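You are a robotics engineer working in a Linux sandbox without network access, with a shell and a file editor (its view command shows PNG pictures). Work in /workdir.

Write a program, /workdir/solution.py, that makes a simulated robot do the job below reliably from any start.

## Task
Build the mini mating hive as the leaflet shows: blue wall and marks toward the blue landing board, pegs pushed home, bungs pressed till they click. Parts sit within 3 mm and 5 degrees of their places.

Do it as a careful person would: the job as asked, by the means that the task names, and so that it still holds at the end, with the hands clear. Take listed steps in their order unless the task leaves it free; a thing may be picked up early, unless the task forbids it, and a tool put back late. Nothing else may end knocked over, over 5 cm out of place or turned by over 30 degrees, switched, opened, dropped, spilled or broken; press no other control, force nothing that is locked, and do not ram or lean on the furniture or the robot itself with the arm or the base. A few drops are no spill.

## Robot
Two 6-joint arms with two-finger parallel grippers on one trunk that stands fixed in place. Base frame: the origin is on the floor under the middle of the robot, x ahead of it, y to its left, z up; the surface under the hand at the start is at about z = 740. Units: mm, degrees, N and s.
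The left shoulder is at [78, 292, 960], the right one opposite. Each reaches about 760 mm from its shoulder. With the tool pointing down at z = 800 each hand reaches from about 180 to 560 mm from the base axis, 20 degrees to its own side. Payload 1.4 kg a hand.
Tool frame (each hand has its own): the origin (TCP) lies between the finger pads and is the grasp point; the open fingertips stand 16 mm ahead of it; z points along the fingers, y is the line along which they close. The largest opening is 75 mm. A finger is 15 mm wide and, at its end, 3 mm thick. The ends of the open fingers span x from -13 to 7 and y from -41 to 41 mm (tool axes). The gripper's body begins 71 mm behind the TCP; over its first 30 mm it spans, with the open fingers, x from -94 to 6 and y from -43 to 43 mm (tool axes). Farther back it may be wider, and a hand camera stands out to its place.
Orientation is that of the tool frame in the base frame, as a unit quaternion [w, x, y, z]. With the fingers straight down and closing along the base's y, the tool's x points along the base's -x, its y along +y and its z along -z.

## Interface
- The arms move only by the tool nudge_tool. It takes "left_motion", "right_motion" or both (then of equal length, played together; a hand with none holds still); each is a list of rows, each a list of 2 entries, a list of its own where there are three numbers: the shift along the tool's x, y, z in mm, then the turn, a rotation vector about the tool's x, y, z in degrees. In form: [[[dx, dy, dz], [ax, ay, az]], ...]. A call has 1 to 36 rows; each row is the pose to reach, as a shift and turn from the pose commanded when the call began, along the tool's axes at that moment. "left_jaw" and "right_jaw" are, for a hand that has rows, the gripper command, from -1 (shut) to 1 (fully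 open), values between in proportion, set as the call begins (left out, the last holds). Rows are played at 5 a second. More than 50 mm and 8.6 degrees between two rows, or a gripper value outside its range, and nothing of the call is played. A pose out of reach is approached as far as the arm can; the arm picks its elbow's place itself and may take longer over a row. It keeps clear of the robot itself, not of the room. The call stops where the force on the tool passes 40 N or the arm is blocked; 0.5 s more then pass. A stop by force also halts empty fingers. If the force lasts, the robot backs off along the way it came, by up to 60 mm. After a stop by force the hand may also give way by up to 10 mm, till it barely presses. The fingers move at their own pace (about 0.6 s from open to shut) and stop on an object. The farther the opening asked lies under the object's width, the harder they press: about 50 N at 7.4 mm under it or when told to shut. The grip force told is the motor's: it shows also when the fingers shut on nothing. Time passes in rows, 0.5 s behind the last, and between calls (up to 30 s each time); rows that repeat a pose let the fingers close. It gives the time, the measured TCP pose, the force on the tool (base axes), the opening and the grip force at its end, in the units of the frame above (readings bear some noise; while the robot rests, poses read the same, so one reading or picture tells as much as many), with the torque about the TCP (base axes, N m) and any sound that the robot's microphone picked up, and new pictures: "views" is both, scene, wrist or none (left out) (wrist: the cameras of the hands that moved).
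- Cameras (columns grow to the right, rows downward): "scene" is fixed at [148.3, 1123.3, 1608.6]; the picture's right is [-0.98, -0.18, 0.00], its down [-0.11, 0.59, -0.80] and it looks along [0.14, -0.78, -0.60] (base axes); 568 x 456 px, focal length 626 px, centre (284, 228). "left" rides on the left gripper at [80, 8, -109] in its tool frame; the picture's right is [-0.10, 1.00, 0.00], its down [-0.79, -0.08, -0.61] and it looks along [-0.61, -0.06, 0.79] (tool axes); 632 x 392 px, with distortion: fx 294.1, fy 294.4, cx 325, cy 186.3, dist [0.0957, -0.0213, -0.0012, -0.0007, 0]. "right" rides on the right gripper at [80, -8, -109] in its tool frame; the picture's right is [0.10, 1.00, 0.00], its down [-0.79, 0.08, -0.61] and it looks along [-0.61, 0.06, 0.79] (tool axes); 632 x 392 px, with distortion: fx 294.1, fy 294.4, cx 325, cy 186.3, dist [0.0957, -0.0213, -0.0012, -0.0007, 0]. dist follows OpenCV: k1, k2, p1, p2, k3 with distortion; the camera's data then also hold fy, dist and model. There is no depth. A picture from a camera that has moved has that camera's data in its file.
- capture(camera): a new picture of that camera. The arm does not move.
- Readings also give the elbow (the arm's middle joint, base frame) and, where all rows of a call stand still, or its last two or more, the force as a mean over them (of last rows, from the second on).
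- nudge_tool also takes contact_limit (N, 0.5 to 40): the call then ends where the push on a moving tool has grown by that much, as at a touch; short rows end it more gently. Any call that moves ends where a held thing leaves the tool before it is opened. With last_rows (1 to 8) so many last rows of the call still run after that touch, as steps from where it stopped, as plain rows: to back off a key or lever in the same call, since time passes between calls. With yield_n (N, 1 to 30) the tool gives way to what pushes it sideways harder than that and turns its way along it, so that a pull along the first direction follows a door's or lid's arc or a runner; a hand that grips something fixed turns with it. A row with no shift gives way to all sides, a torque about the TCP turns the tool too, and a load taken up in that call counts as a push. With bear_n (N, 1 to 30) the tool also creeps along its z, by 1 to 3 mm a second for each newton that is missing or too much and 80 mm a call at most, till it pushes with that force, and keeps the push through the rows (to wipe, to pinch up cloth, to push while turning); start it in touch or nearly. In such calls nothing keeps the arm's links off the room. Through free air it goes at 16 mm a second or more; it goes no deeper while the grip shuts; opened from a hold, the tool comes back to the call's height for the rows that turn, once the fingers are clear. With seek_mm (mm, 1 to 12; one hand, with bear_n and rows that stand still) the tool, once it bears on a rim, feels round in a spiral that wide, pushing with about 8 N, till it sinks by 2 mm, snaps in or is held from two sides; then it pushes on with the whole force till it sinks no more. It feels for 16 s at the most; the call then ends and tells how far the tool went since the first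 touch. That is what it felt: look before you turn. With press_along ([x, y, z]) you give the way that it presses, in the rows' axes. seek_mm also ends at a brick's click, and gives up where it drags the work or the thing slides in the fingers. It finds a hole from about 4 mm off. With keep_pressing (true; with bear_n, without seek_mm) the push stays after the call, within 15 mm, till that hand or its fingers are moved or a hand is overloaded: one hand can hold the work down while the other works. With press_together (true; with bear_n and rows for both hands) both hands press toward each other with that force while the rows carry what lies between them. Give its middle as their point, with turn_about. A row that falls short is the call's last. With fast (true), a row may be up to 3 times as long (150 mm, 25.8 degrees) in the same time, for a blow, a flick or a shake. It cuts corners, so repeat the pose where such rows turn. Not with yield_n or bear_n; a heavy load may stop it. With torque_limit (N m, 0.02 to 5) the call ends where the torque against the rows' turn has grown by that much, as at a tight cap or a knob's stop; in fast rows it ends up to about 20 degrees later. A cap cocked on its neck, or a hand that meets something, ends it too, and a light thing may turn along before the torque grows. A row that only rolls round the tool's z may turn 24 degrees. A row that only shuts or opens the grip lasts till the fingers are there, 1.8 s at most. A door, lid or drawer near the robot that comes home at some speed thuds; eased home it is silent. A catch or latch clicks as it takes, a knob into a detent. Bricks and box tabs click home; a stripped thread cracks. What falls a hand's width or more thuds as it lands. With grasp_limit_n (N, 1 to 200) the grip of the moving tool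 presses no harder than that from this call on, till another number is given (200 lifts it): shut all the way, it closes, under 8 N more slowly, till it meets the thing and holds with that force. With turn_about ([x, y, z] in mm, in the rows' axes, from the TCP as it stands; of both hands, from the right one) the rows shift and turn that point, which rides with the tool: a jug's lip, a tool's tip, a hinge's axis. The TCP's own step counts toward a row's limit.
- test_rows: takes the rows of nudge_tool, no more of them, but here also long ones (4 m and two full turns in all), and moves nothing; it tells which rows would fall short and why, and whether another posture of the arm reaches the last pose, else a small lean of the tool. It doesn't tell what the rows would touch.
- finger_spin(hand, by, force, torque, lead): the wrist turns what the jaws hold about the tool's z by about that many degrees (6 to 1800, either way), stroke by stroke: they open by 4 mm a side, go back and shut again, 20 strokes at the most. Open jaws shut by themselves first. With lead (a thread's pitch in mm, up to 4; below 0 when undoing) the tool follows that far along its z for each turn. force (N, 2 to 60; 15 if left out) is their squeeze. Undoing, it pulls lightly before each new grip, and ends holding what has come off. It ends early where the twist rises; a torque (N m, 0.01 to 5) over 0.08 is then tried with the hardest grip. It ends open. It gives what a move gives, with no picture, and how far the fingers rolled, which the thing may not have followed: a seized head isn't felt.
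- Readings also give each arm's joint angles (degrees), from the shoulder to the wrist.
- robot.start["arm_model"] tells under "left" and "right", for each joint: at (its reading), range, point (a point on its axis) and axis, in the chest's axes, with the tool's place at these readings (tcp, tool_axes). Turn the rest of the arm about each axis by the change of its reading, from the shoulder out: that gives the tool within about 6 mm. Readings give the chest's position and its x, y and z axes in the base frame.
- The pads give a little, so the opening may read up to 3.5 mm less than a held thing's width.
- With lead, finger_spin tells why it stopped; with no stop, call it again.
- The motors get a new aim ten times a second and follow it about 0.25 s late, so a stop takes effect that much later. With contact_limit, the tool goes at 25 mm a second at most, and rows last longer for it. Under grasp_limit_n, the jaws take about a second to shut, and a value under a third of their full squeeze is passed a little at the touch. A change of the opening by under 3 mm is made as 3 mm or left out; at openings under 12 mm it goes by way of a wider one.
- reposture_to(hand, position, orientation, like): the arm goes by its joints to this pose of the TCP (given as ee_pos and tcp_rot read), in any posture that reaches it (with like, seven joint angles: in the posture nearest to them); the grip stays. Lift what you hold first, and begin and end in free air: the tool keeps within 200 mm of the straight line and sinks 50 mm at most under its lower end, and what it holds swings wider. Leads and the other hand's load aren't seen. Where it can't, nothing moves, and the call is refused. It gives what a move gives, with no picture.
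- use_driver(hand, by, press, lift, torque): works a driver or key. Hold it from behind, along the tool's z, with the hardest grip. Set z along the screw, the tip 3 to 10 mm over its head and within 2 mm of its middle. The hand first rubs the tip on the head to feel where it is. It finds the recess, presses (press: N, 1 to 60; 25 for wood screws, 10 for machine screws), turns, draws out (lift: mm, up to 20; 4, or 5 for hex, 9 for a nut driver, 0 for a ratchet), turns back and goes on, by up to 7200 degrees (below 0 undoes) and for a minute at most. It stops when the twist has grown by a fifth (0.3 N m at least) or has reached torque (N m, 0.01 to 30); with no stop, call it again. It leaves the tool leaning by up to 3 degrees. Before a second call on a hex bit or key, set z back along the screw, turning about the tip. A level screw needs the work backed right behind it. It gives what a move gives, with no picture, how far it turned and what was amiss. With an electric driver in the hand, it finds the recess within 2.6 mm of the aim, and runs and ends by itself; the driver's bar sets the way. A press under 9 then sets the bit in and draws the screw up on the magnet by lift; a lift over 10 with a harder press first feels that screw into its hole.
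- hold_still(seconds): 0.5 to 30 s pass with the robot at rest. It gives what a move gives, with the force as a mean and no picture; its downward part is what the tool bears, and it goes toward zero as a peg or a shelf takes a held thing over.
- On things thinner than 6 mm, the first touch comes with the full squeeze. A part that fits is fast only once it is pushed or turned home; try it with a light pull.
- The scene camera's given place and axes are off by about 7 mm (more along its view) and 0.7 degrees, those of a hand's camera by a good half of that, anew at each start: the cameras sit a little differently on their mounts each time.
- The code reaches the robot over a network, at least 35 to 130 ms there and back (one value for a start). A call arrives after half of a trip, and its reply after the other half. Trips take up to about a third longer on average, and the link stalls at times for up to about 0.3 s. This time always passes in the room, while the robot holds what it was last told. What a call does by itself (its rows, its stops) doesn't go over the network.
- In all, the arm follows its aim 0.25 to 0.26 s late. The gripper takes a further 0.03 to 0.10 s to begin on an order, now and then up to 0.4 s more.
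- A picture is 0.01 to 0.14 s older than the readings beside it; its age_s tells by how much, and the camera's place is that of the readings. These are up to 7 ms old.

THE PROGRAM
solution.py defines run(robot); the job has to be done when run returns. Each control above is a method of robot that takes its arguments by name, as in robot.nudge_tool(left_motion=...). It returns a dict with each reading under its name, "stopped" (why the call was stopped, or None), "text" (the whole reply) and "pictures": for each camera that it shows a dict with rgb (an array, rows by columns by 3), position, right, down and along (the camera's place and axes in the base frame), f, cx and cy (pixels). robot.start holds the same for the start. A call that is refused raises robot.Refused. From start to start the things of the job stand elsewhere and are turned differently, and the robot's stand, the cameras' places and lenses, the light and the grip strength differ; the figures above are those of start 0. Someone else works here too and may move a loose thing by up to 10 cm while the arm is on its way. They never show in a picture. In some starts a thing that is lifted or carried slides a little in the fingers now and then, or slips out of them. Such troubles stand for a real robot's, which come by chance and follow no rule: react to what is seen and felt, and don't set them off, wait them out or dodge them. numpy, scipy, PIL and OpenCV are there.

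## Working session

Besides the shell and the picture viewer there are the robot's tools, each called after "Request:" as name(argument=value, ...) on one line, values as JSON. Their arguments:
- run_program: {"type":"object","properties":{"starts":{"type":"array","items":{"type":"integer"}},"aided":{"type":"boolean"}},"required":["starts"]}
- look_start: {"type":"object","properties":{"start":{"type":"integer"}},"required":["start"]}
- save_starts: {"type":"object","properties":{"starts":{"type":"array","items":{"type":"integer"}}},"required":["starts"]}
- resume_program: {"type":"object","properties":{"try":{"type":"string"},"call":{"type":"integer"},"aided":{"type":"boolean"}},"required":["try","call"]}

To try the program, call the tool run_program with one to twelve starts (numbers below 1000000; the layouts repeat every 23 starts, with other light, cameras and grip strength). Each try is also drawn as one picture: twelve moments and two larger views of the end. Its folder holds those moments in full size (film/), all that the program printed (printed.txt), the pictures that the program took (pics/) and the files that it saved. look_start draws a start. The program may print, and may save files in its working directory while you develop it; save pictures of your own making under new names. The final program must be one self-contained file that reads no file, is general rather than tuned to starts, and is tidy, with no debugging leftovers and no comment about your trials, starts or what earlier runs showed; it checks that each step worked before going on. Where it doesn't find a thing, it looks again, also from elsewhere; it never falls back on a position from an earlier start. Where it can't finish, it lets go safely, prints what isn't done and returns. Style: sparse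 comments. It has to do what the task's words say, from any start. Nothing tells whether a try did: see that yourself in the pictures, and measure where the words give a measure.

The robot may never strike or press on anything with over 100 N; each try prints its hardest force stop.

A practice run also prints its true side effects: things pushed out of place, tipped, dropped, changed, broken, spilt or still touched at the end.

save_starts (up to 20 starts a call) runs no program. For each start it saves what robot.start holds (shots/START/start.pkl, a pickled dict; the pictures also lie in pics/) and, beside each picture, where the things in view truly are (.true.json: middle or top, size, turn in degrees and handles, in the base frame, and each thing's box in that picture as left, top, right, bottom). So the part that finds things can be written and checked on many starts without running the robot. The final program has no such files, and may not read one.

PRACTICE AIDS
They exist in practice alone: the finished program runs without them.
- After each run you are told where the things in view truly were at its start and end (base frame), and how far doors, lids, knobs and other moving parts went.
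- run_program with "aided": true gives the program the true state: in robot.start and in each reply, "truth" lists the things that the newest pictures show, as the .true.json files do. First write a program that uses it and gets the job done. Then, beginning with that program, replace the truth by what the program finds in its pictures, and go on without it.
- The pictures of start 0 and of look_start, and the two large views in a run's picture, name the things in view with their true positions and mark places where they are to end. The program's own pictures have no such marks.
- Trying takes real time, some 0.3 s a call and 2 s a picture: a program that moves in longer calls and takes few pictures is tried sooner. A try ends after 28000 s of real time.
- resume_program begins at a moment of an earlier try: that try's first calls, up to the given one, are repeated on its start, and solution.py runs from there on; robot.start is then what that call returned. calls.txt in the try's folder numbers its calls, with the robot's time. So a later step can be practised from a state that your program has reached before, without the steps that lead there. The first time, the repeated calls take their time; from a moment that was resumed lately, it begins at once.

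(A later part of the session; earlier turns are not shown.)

```bash
cd /workdir; wc -l src/*.py; cat mk.sh; cat ed.py
```

```text
   172 src/a_geom.py
   132 src/b_shape.py
   107 src/c_param.py
   142 src/c_parts.py
   162 src/d_view.py
   248 src/e_world.py
    37 src/exp.py
   305 src/f_find.py
   191 src/g_space.py
   209 src/h_hand.py
   248 src/i_site.py
   212 src/j_route.py
   185 src/k_fit.py
    38 src/kin.py
   309 src/l_job.py
    29 src/t1.py
    51 src/t10.py
    29 src/t11.py
    47 src/t12.py
    32 src/t13.py
    42 src/t14.py
    32 src/t2.py
    25 src/t3.py
    46 src/t4.py
    19 src/t5.py
    25 src/t6.py
    18 src/t7.py
    27 src/t8.py
    17 src/t9.py
   101 src/vis0.py
    84 src/z_log.py
  3321 total
#!/bin/bash
cd /workdir; cat src/a_geom.py src/b_shape.py src/c_parts.py src/d_view.py src/e_world.py src/f_find.py src/g_space.py src/h_hand.py $(ls src/[i-m]_*.py 2>/dev/null) src/z_log.py src/$1.py > solution.py; python3 -m py_compile solution.py
def sub(f,a,b,n=1):
    f='/workdir/'+(f if '.' in f else [x for x in __import__('glob').glob('src/'+f+'_*.py',root_dir='/workdir') if 'param' not in x][0])
    s=open(f).read();assert s.count(a)>=1,(f,a);assert n!=1 or s.count(a)==1,('many',f,a);open(f,'w').write(s.replace(a,b))
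```

```bash
cd /workdir; cat src/a_geom.py src/b_shape.py src/c_parts.py
```

```text
"""Builds the mini mating hive with two arms and their hand cameras."""
import collections
import contextlib
import functools
import itertools

import cv2
import numpy as np
from scipy.sparse.csgraph import dijkstra
from scipy.spatial import ConvexHull
from scipy.spatial.distance import cdist
from scipy.spatial.transform import Rotation

cv2.setNumThreads(1)

# ---------------------------------------------------------------- geometry (mm, degrees)

RAD = np.pi / 180
TABLE_Z = 740.
NEWTON_PER_MM3 = 6e-6
UP = np.array([0., 0., 1.])
norm = np.linalg.norm


def unit(v):
    return np.asarray(v, float) / (norm(v) + 1e-12)


def skew(v):
    return np.array([[0, -v[2], v[1]], [v[2], 0, -v[0]], [-v[1], v[0], 0]])


def rot(v):
    return cv2.Rodrigues(np.array(v, float) * RAD)[0]


def rotvec(R):
    return Rotation.from_matrix(R).as_rotvec(degrees=True)


def rx(a):
    return rot([a, 0, 0])


def ry(a):
    return rot([0, a, 0])


def rz(a):
    return rot([0, 0, a])


def pose(p=(0, 0, 0), R=None):
    T = np.eye(4)
    T[:3, 3] = p
    if R is not None:
        T[:3, :3] = R
    return T


def inv(T):
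    out = np.zeros_like(T)
    out[..., :3, :3] = np.swapaxes(T[..., :3, :3], -1, -2)
    out[..., :3, 3] = -(out[..., :3, :3] @ T[..., :3, 3:])[..., 0]
    out[..., 3, 3] = 1
    return out


def apply(T, points):
    return np.asarray(points) @ T[:3, :3].T + T[:3, 3]


def twist(x):
    return pose(x[:3], rot(x[3:]))


def untwist(T):
    return np.r_[T[:3, 3], rotvec(T[:3, :3])]


def adjoint(T):
    A = np.zeros((6, 6))
    A[:3, :3] = A[3:, 3:] = T[:3, :3]
    A[:3, 3:] = skew(T[:3, 3]) @ T[:3, :3] * RAD
    return A


def gap(A, B):
    d = untwist(inv(A) @ B)
    return norm(d[:3]), norm(d[3:])


def blend(A, B, share):
    return A @ twist(untwist(inv(A) @ B) * share)


def heading(v):
    return np.arctan2(v[1], v[0]) / RAD


def quaternion_matrix(q):
    return Rotation.from_quat([q[1], q[2], q[3], q[0]]).as_matrix()


# ---------------------------------------------------------------- kinematics (side: left 1, right -1)

DOWN = np.diag([-1., 1., -1.])
Q_MIN = np.array([-148., -88, 2, -88, 2, -118])
Q_MAX = np.array([173., 118, 175, 88, 178, 118])
UPPER_ARM, FOREARM, FOREARM_ANGLE = 264., np.hypot(245, 60), heading([245, 60])
JOINT_AXES = [2, 1, 1, 1, 0, 2]
TOOL = pose([-44, 0, -166.3], DOWN)


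def joint_signs(side):
    return np.array([-side, 1, 1, 1, side, side])


def links(side, q):
    """Frames of the six links and the tool, for one posture or an array of them."""
    angles = (np.asarray(q, float) - [0, 0, 90, 90, 90, 0]) * joint_signs(side) * RAD
    shifts = [(60, 300 * side, 960), (20, 0, 0), (0, 0, UPPER_ARM), (245, 0, 60), (0, 0, -74), (0, 0, 0)]
    frames, T = [], np.eye(4)
    for j, (axis, shift) in enumerate(zip(JOINT_AXES, shifts)):
        step = np.empty(angles.shape[:-1] + (4, 4))
        step[...] = pose(shift)
        a, b = (axis + 1) % 3, (axis + 2) % 3
        step[..., a, a] = step[..., b, b] = np.cos(angles[..., j])
        step[..., b, a] = np.sin(angles[..., j])
        step[..., a, b] = -step[..., b, a]
        T = T @ step
        frames.append(T)
    return frames + [T @ TOOL]


def forward(side, q):
    return links(side, q)[-1]


def inverse(side, T):
    """Joint angles for one tool pose or an array of them; NaN where the arm is too short."""
    R = T[..., :3, :3]
    wrist = T[..., :3, 3] - 166.3 * R[..., 2] - 44 * R[..., 0] - [60, 300 * side, 960]
    turn = np.arctan2(wrist[..., 1], wrist[..., 0])
    c, s = np.cos(turn)[..., None], np.sin(turn)[..., None]
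    M = R @ DOWN
    ahead, across = c * M[..., 0, :] + s * M[..., 1, :], c * M[..., 1, :] - s * M[..., 0, :]
    roll = -np.arcsin(np.clip(across[..., 2], -1, 1))
    pitch = np.arctan2(ahead[..., 2], M[..., 2, 2])
    spin = np.arctan2(across[..., 0], across[..., 1])
    x = np.hypot(wrist[..., 0], wrist[..., 1]) - 20 + 74 * np.sin(pitch)
    z = wrist[..., 2] + 74 * np.cos(pitch)
    with np.errstate(invalid="ignore"):
        bend = np.arccos((x * x + z * z - UPPER_ARM ** 2 - FOREARM ** 2) / (2 * UPPER_ARM * FOREARM))
    shoulder = (np.arctan2(x, z) - np.arctan2(FOREARM * np.sin(bend), UPPER_ARM + FOREARM * np.cos(bend))) / RAD
    elbow = bend / RAD + FOREARM_ANGLE
    return np.stack([-side * turn / RAD, shoulder, elbow, pitch / RAD + 180 - shoulder - elbow,
                     90 + side * roll / RAD, side * spin / RAD], -1)


def joint_twists(side, q):
    """World twist for one degree of each joint, as columns."""
    frames = np.array(links(side, q)[:6])
    axes = frames[range(6), :3, JOINT_AXES] * joint_signs(side)[:, None]
    return np.vstack([np.cross(frames[:, :3, 3], axes).T * RAD, axes.T])


def camera_mount(side):
    right, along = unit([-.0972 * side, .9953, 0]), np.array([-.6096, -.0595 * side, .7905])
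    along = unit(along - right * (right @ along))
    return pose([80.1, 8.1 * side, -108.7], np.c_[right, np.cross(along, right), along])


# ---------------------------------------------------------------- shapes

AXIS_ORDER = {"z": [0, 1, 2], "y": [0, 2, 1], "x": [2, 0, 1]}
HALF_TURN = (0, 180)


def rect(x0, x1, y0, y1):
    return [(x0, y0), (x1, y0), (x1, y1), (x0, y1)]


def ring(x, y, radius, n=20, start=0):
    return [(x + radius * np.cos(a), y + radius * np.sin(a)) for a in (start + np.arange(n) * 360 / n) * RAD]


def mirrored(half):
    return half + [(-a, b) for a, b in half[::-1]]


def extent(x0, x1, y0, y1, z0, z1):
    return np.array([x0 + x1, y0 + y1, z0 + z1, abs(x1 - x0), abs(y1 - y0), abs(z1 - z0)]) / 2


class Shape:
    """Coloured faces for the cameras, a few blocks for collision tests and places to pinch."""

    def __init__(self, outline_only=False):
        self.vertices, self.faces, self.edges, self.blocks, self.grips = [], [], [], [], []
        self.outline_only = outline_only

    def add_loop(self, points, height, axis):
        first = len(self.vertices)
        self.vertices += [np.array([a, b, height], float)[AXIS_ORDER[axis]] for a, b in points]
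        return list(range(first, len(self.vertices)))

    def add_face(self, loops, normal, colour, lift=0.):
        self.faces.append((loops, normal, colour, lift))
        return len(self.faces) - 1

    def prism(self, axis, h0, h1, outline, cap, side=None, holes=(), top=None):
        order, lower, upper = AXIS_ORDER[axis], [], []
        bottom_face, top_face = self.add_face(lower, -UP[order], cap), self.add_face(upper, UP[order], cap)
        for k, points in enumerate([outline, *holes]):
            a, b = self.add_loop(points, h0, axis), self.add_loop(top if top and not k else points, h1, axis)
            lower.append(a)
            upper.append(b)
            P, V, walls = np.array(points, float), self.vertices, []
            outward = np.sign(np.sum(P[:, 0] * np.roll(P[:, 1], -1) - P[:, 1] * np.roll(P[:, 0], -1))) * (-1 if k else 1)
            for i in range(len(P)):
                j = (i + 1) % len(P)
                normal = unit(skew(V[a[j]] - V[a[i]]) @ (V[b[i]] - V[a[i]]))
                normal *= outward * np.sign(normal @ np.array([P[j, 1] - P[i, 1], P[i, 0] - P[j, 0], 0])[order])
                walls.append(self.add_face([[a[i], a[j], b[j], b[i]]], normal, side or cap))
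                self.edges += [(a[i], a[j], bottom_face, walls[i]), (b[i], b[j], top_face, walls[i])]
            self.edges += [(a[i], b[i], walls[i - 1], walls[i]) for i in range(len(P))]
        return self

    def block(self, x0, x1, y0, y1, z0, z1):
        self.blocks.append(extent(x0, x1, y0, y1, z0, z1))
        return self

    def grip(self, axes, *bounds):
        """The last block, or one with these bounds, can be pinched along these axes."""
        self.grips += [("xyz".index(axis), extent(*bounds) if bounds else self.blocks[-1]) for axis in axes]
        return self

    def box(self, x0, x1, y0, y1, z0, z1, cap, side=None):
        return self.prism("z", z0, z1, rect(x0, x1, y0, y1), cap, side).block(x0, x1, y0, y1, z0, z1)

    def mark(self, axis, height, sign, points, colour):
        loop = self.add_loop(points, height, axis)
        face = self.add_face([loop], sign * UP[AXIS_ORDER[axis]], colour, .2)
        self.edges += [(loop[i - 1], loop[i], face, face) for i in range(len(loop))]
        return self

    def done(self, turns=(0,)):
        """The shape looks the same after these turns about its z."""
        self.turns = np.array([pose(R=rz(a)) for a in turns])
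        self.vertices, self.edges, self.blocks = np.array(self.vertices), np.array(self.edges), np.array(self.blocks)
        self.normals, self.colours, self.lifts = (np.array([f[k] for f in self.faces], float) for k in (1, 2, 3))
        self.anchors = self.vertices[[f[0][0][0] for f in self.faces]]
        self.corners = np.concatenate([f[0][0] for f in self.faces])
        self.first_corners = np.cumsum([0] + [len(f[0][0]) for f in self.faces[:-1]])
        a, b = self.edges[:, 2], self.edges[:, 3]
        self.rounded = ((self.normals[a] * self.normals[b]).sum(1) > .9) & (a != b)
        self.centre = (self.vertices.min(0) + self.vertices.max(0)) / 2
        self.radius = float(norm(self.vertices - self.centre, axis=1).max())
        weights = 8 * self.blocks[:, 3:].prod(1) * NEWTON_PER_MM3
        self.weight, self.weight_centre = weights.sum(), np.average(self.blocks[:, :3], 0, weights)
        return self

    def rests(self):
        """Poses in which it lies on the table, each with the angle at which it would tip, steadiest first."""
        hull, found = ConvexHull(self.vertices), []
        for down, offset in zip(hull.equations[:, :3], hull.equations[:, 3]):
            if all(T[2, :3] @ down > -.995 for T, _ in found):
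                R = Rotation.align_vectors([-UP], [down])[0].as_matrix()
                foot = (self.vertices[self.vertices @ down + offset > -.3] - self.weight_centre) @ R.T
                margin = cv2.pointPolygonTest(cv2.convexHull(foot[:, :2].astype(np.float32)), (0, 0), True)
                found.append((pose((TABLE_Z - offset) * UP - R @ self.weight_centre * [1, 1, 0], R), heading([-foot[0, 2], margin])))
        return sorted([rest for rest in found if rest[1] > 5], key=lambda rest: -rest[1])


def nearest_turn(shape, home, T):
    """Of the poses that look like home, the one closest to T."""
    homes = home @ shape.turns
    return homes[np.trace(inv(homes) @ T, axis1=1, axis2=2).argmax()]


def difference(shape, home, T, way=UP, allowance=0.):
    """How far the middle of a shape is shifted from home, less an allowance along a way, and how far it is turned."""
    home = nearest_turn(shape, home, T)
    shift, turn = apply(T, shape.centre) - apply(home, shape.centre), rotvec((inv(home) @ T)[:3, :3])
    return norm(shift - way * np.clip(shift @ way, 0, allowance)), norm(turn[:2] if len(shape.turns) > 2 else turn)


TABLE, DARK = (128, 82, 55), (45, 43, 44)
# z, back x, inner y, outer y
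FINGER = [(16, -5.8, 0, 3.1), (-8.3, -24, 0, 6.8), (-37.2, -50.9, 2, 18.6), (-48.8, -80, 2.5, 23.5), (-62.4, -88, 2.5, 23.6)]


def gripper_shape(side, opening):
    shape, half = Shape(outline_only=True), opening / 2
    for sign in (1, -1):
        cuts = [rect(6.5, back, sign * (half + inner), sign * (half + outer)) for _, back, inner, outer in FINGER]
        for k in range(len(FINGER) - 1):
            shape.prism("z", FINGER[k + 1][0], FINGER[k][0], cuts[k + 1], DARK, top=cuts[k])
    shape.box(-6.5, 6.5, side * (half - 35.1), side * (half + 23.6), -69.7, -62.9, DARK)
    shape.box(-60, 6.5, side * (half + 2.5), side * (half + 23.6), -69.7, -62.4, DARK)
    return shape.box(-85, -3, -38.6, 38.6, -100, -68.5, DARK).done()

PLY, BURNT, RACK, PINE = (228, 200, 170), (45, 30, 22), (185, 130, 85), (235, 220, 175)
BLUE, GREEN, ORANGE, YELLOW, WHITE = (60, 120, 200), (50, 125, 60), (190, 100, 25), (230, 200, 55), (215, 213, 210)
RED, BRICK, STEEL, GLASS, BLACK, WAX = (205, 50, 48), (195, 90, 60), (100, 100, 102), (112, 110, 102), (38, 38, 40), (180, 140, 35)
PRINT, GREY = (205, 200, 195), (90, 90, 91)
NOTCHES = (-75, -41, -7, 27)
COLLARS = ((-58, 0), (74, 30))
WALL_PITCH, FRAME_PITCH = 33.2, 38


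def floor_shape():
    slots = [rect(x0, x1, y - 2.8, y + 2.8) for x0, x1 in ((-78.4, -41.6), (8.6, 31.4)) for y in (60, -60)]
    outline, shape = rect(-125, 125, -85, 85), Shape()
    shape.prism("z", 10, 15, outline, PLY, BURNT, slots + [rect(-74.8, 26.8, -35.8, 35.8), rect(58.25, 98.75, -41.75, 41.75)])
    shape.prism("z", 0, 10, outline, PLY, BURNT, slots + [rect(-66, 18, -27, 27)])
    for x0, x1, top in ((-125, -74.8, 15), (-74.8, -66, 10), (18, 26.8, 10), (26.8, 58, 15), (58, 99, 10), (99, 125, 15)):
        shape.block(x0, x1, -42, 42, 0, top)
    for s in (1, -1):
        shape.block(-125, 125, s * 35.8, s * 85, 0, 15).block(-66, 18, s * 27, s * 35.8, 0, 10)
    return shape.box(-150, -125, -45, 45, 0, 15, BLUE, BURNT).done()


def cut(x, half, z0, z1, flare, depth):
    """Outline of a slot from its mouth at z0 to z1, from low x to high x."""
    neck = z0 + np.sign(z1 - z0) * depth
    return [(x - half - flare, z0), (x - half, neck), (x - half, z1), (x + half, z1), (x + half, neck), (x + half + flare, z0)]


def long_wall_shape():
    notches = [p for x in NOTCHES for p in cut(x, 6.45, 114, 106.5, 1.8, 3.5)]
    slots = [cut(x, 2.8, 114, 63.6, 2.4, 4) for x in (-102.5, 54.5, 102.5)]
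    tabs = [p for x, w in ((20, 11), (-60, 18)) for p in ((x + w, 14), (x + w, 4), (x + w - 3, 0), (x - w + 3, 0), (x - w, 4), (x - w, 14))]
    outline = [(-118, 14), (-118, 114), *slots[0], *notches, *slots[1], *slots[2], (118, 114), (118, 14), *tabs]
    shape = Shape().prism("y", -2.5, 2.5, outline, PLY, BURNT).block(-118, 118, -2.5, 2.5, 14, 106.5)
    for x0, x1 in ((-118, -81.5), (33.5, 118)):
        shape.block(x0, x1, -2.5, 2.5, 106.5, 114)
    for x in NOTCHES[:3]:
        shape.block(x + 6.5, x + 27.5, -2.5, 2.5, 106.5, 114).grip("x")
    shape.block(-78, -42, -2.5, 2.5, 0, 14).grip("x").block(9, 31, -2.5, 2.5, 0, 14).grip("x")
    return shape.grip("y", -118, 118, -2.5, 2.5, 14, 110).done()


def cross_wall_outline(middle):
    return [(-75.5, 100), (-75.5, 0), *cut(-60, 2.8, 0, 50, 1.5, 5), *middle, *cut(60, 2.8, 0, 50, 1.5, 5), (75.5, 0), (75.5, 100)]


def end_wall_shape(colour):
    outline = cross_wall_outline([(-11.8, 0), (-11.8, 16.2), (11.8, 16.2), (11.8, 0)]) + mirrored([(14, 100), (14, 119), (11, 123)])
    shape = Shape().prism("y", -2.5, 2.5, outline, colour, BURNT, [rect(-5.7, 5.7, 107.4, 114.6)])
    for s in (1, -1):
        guide = [(s * x, y) for x, y in ((23.3, -2.5), (29, -2.5), (29, -9.5), (16, -9.5), (16, -7.8), (23.3, -7.8))]
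        shape.prism("z", 0, 50, guide, PLY)
    shape.block(-75.5, 75.5, -2.5, 2.5, 0, 100).grip("y").block(-14, 14, -2.5, 2.5, 100, 123).grip("xy")
    return shape.block(-29, 29, -9.5, -2.5, 0, 50).done()


def partition_shape():
    gaps = [rect(s * 4, s * 44, z - 2.5, z + 2.5) for s in (1, -1) for z in (63.4, 73.6, 83.8)]
    return Shape().prism("y", -2.5, 2.5, cross_wall_outline([]), ORANGE, BURNT, gaps).block(-75.5, 75.5, -2.5, 2.5, 0, 100).grip("y").done(HALF_TURN)


def screen_shape():
    gaps = [rect(x - 1.35, x + 1.35, s * 8, s * 26) for x in (-39, 39) for s in (1, -1)]
    shape = Shape().prism("z", 0, 3.4, rect(-50, 50, -35, 35), STEEL, holes=gaps).block(-50, 50, -35, 35, 0, 3.4).grip("z")
    return shape.box(-25, 25, -3.8, 3.8, 3.4, 20, STEEL).grip("y").done(HALF_TURN)


def cup_shape():
    shape = Shape().prism("z", 0, 97, rect(-40.2, 40.2, -18.8, 18.8), WHITE, holes=[rect(-38.3, 38.3, -16.6, 16.6)], top=rect(-40.7, 40.7, -19.1, 19.1))
    for s in (1, -1):
        shape.block(s * 38.4, s * 41, -19.5, 19.5, 0, 97).grip("x").block(-41, 41, s * 16.9, s * 19.5, 0, 97).grip("y")
    return shape.block(-41, 41, -19.5, 19.5, 0, 3.4).grip("y", -41, 41, -19.5, 19.5, 0, 97).done(HALF_TURN)


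def ladder_shape():
    return Shape().box(-36.1, 36.1, -15.1, 15.1, 0, 3.4, BLACK).grip("y").box(-33.9, 33.9, -2, 2, 3.4, 99, BLACK).grip("y").done(HALF_TURN)


def frame_shape():
    shape = Shape().box(-56.5, 56.5, -9, 9, 64, 76, PINE).grip("yz").box(-45, 45, -8, 8, 0, 5.7, PINE).box(-45, 45, -1, 1, 5.7, 64, WAX)
    for s in (1, -1):
        shape.box(s * 56.5, s * 65.5, -6, 6, 69, 76, PINE).box(s * 45, s * 51, -8, 8, 0, 64, PINE).grip("xy")
    return shape.done(HALF_TURN)


def slide_shape(colour):
    vents = [rect(-11, 11, z - 2, z + 2) for z in (6.1, 12.6)] if colour == YELLOW else []
    shape = Shape().prism("y", -1.5, 1.5, mirrored([(17.7, 0), (20, 3), (20, 96)]), colour, holes=vents).block(-20, 20, -1.5, 1.5, 0, 96).grip("xy")
    for x, z, face in itertools.product(range(-12, 13, 6), (30, 36, 42), (1, -1) if colour == WHITE else ()):
        shape.mark("y", 1.5 * face, face, rect(x - 1.2, x + 1.2, z - 1.2, z + 1.2), BURNT)
    return shape.box(-6.9, 6.9, -18.4, -1.5, 72.5, 95.7, colour).grip("x").done()


def top_plate(length, width, thickness, face, edge, holes):
    slots = [rect(x - 3.2, x + 3.2, -14.7, 14.7) for x in (-102.5, 102.5)]
    shape = Shape().prism("z", 0, thickness, rect(-length, length, -width, width), face, edge, slots + holes)
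    return shape.block(-length, length, -width, width, 0, thickness).mark("z", thickness, 1, ring(-92, -45, 15, 6), BLUE)


def cover_shape():
    shape = top_plate(113, 67.5, 3, GLASS, GLASS, [])
    for x, y in COLLARS:
        shape.prism("z", 3, 23, ring(x, y, 14.1), WHITE, GLASS, [ring(x, y, 10.4)]).block(x - 14, x + 14, y - 14, y + 14, 3, 23).grip("xy")
    return shape.done()


def lid_shape():
    return top_plate(125, 75, 5, PLY, BURNT, [ring(x, y, 15.6) for x, y in COLLARS]).box(-21.6, 27.6, -7.5, 7.5, 5, 26.6, BRICK).grip("xy").done()


def peg_shape():
    shape = Shape().prism("z", 0, 4.9, [(0, -5), (16, -5), (24.4, -3), (24.4, 3), (16, 5), (0, 5)], BRICK).block(0, 24.4, -5, 5, 0, 5).grip("yz")
    return shape.box(-15.6, 0, -10, 10, 0, 19.7, BRICK).grip("xyz").done()


def bung_shape():
    shape = Shape().prism("z", 0, 14.5, ring(0, 0, 16.5), RED).prism("z", -12, 0, ring(0, 0, 8.7), RED, top=ring(0, 0, 10.2))
    return shape.block(-16.5, 16.5, -16.5, 16.5, 0, 14.5).grip("x").block(-9.4, 9.4, -9.4, 9.4, -12, 0).grip("x").done(range(0, 360, 18))


def small_rack_shape():
    shape = Shape().box(-24, 140, -44, 44, 0, 10, RACK).block(40, 76, -44, 44, 10, 25)
    for y, s in itertools.product((26, -20), (1, -1)):
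        shape.box(-17, 17, y + s * 3.8, y + s * 9, 10, 50, RACK)
    return shape.prism("z", 10, 25, rect(40, 76, -44, 44), RACK, holes=[rect(47.5, 68.5, y - 10.5, y + 10.5) for y in (23, -23)]).done()


def rack_shape(length, rim, pitch, count, post):
    shape, (x0, x1, y0, y1, top) = Shape().box(-length, length, -rim, (count - 1) * pitch + rim, 0, 10, RACK), post
    for k, sx, sy in itertools.product(range(count), (1, -1), (1, -1)):
        shape.box(sx * x0, sx * x1, k * pitch + sy * y0, k * pitch + sy * y1, 10, top, RACK)
    return shape.done()


def leaflet_shape():
    return Shape().prism("y", 0, 3, rect(-210, 210, 0, 297), PRINT).block(-210, 210, 0, 60, 0, 297).done()


def room_shape(table):
    """What surrounds a table with this outline, and the robot's own plate and shoulders."""
    shape = Shape().prism("z", TABLE_Z - 3, TABLE_Z - 2, rect(-900, 2500, -2500, 2500), GREY, holes=[table])
    shape.box(-160, 163, -440, 440, 790, 857, GREY).block(-160, 165, -440, 440, 857, 869).block(10, 110, 250, 350, 857, 1000).block(10, 110, -350, -250, 857, 1000)
    return shape.block(0, 1200, -1200, 1200, TABLE_Z - 200, TABLE_Z).done()
```

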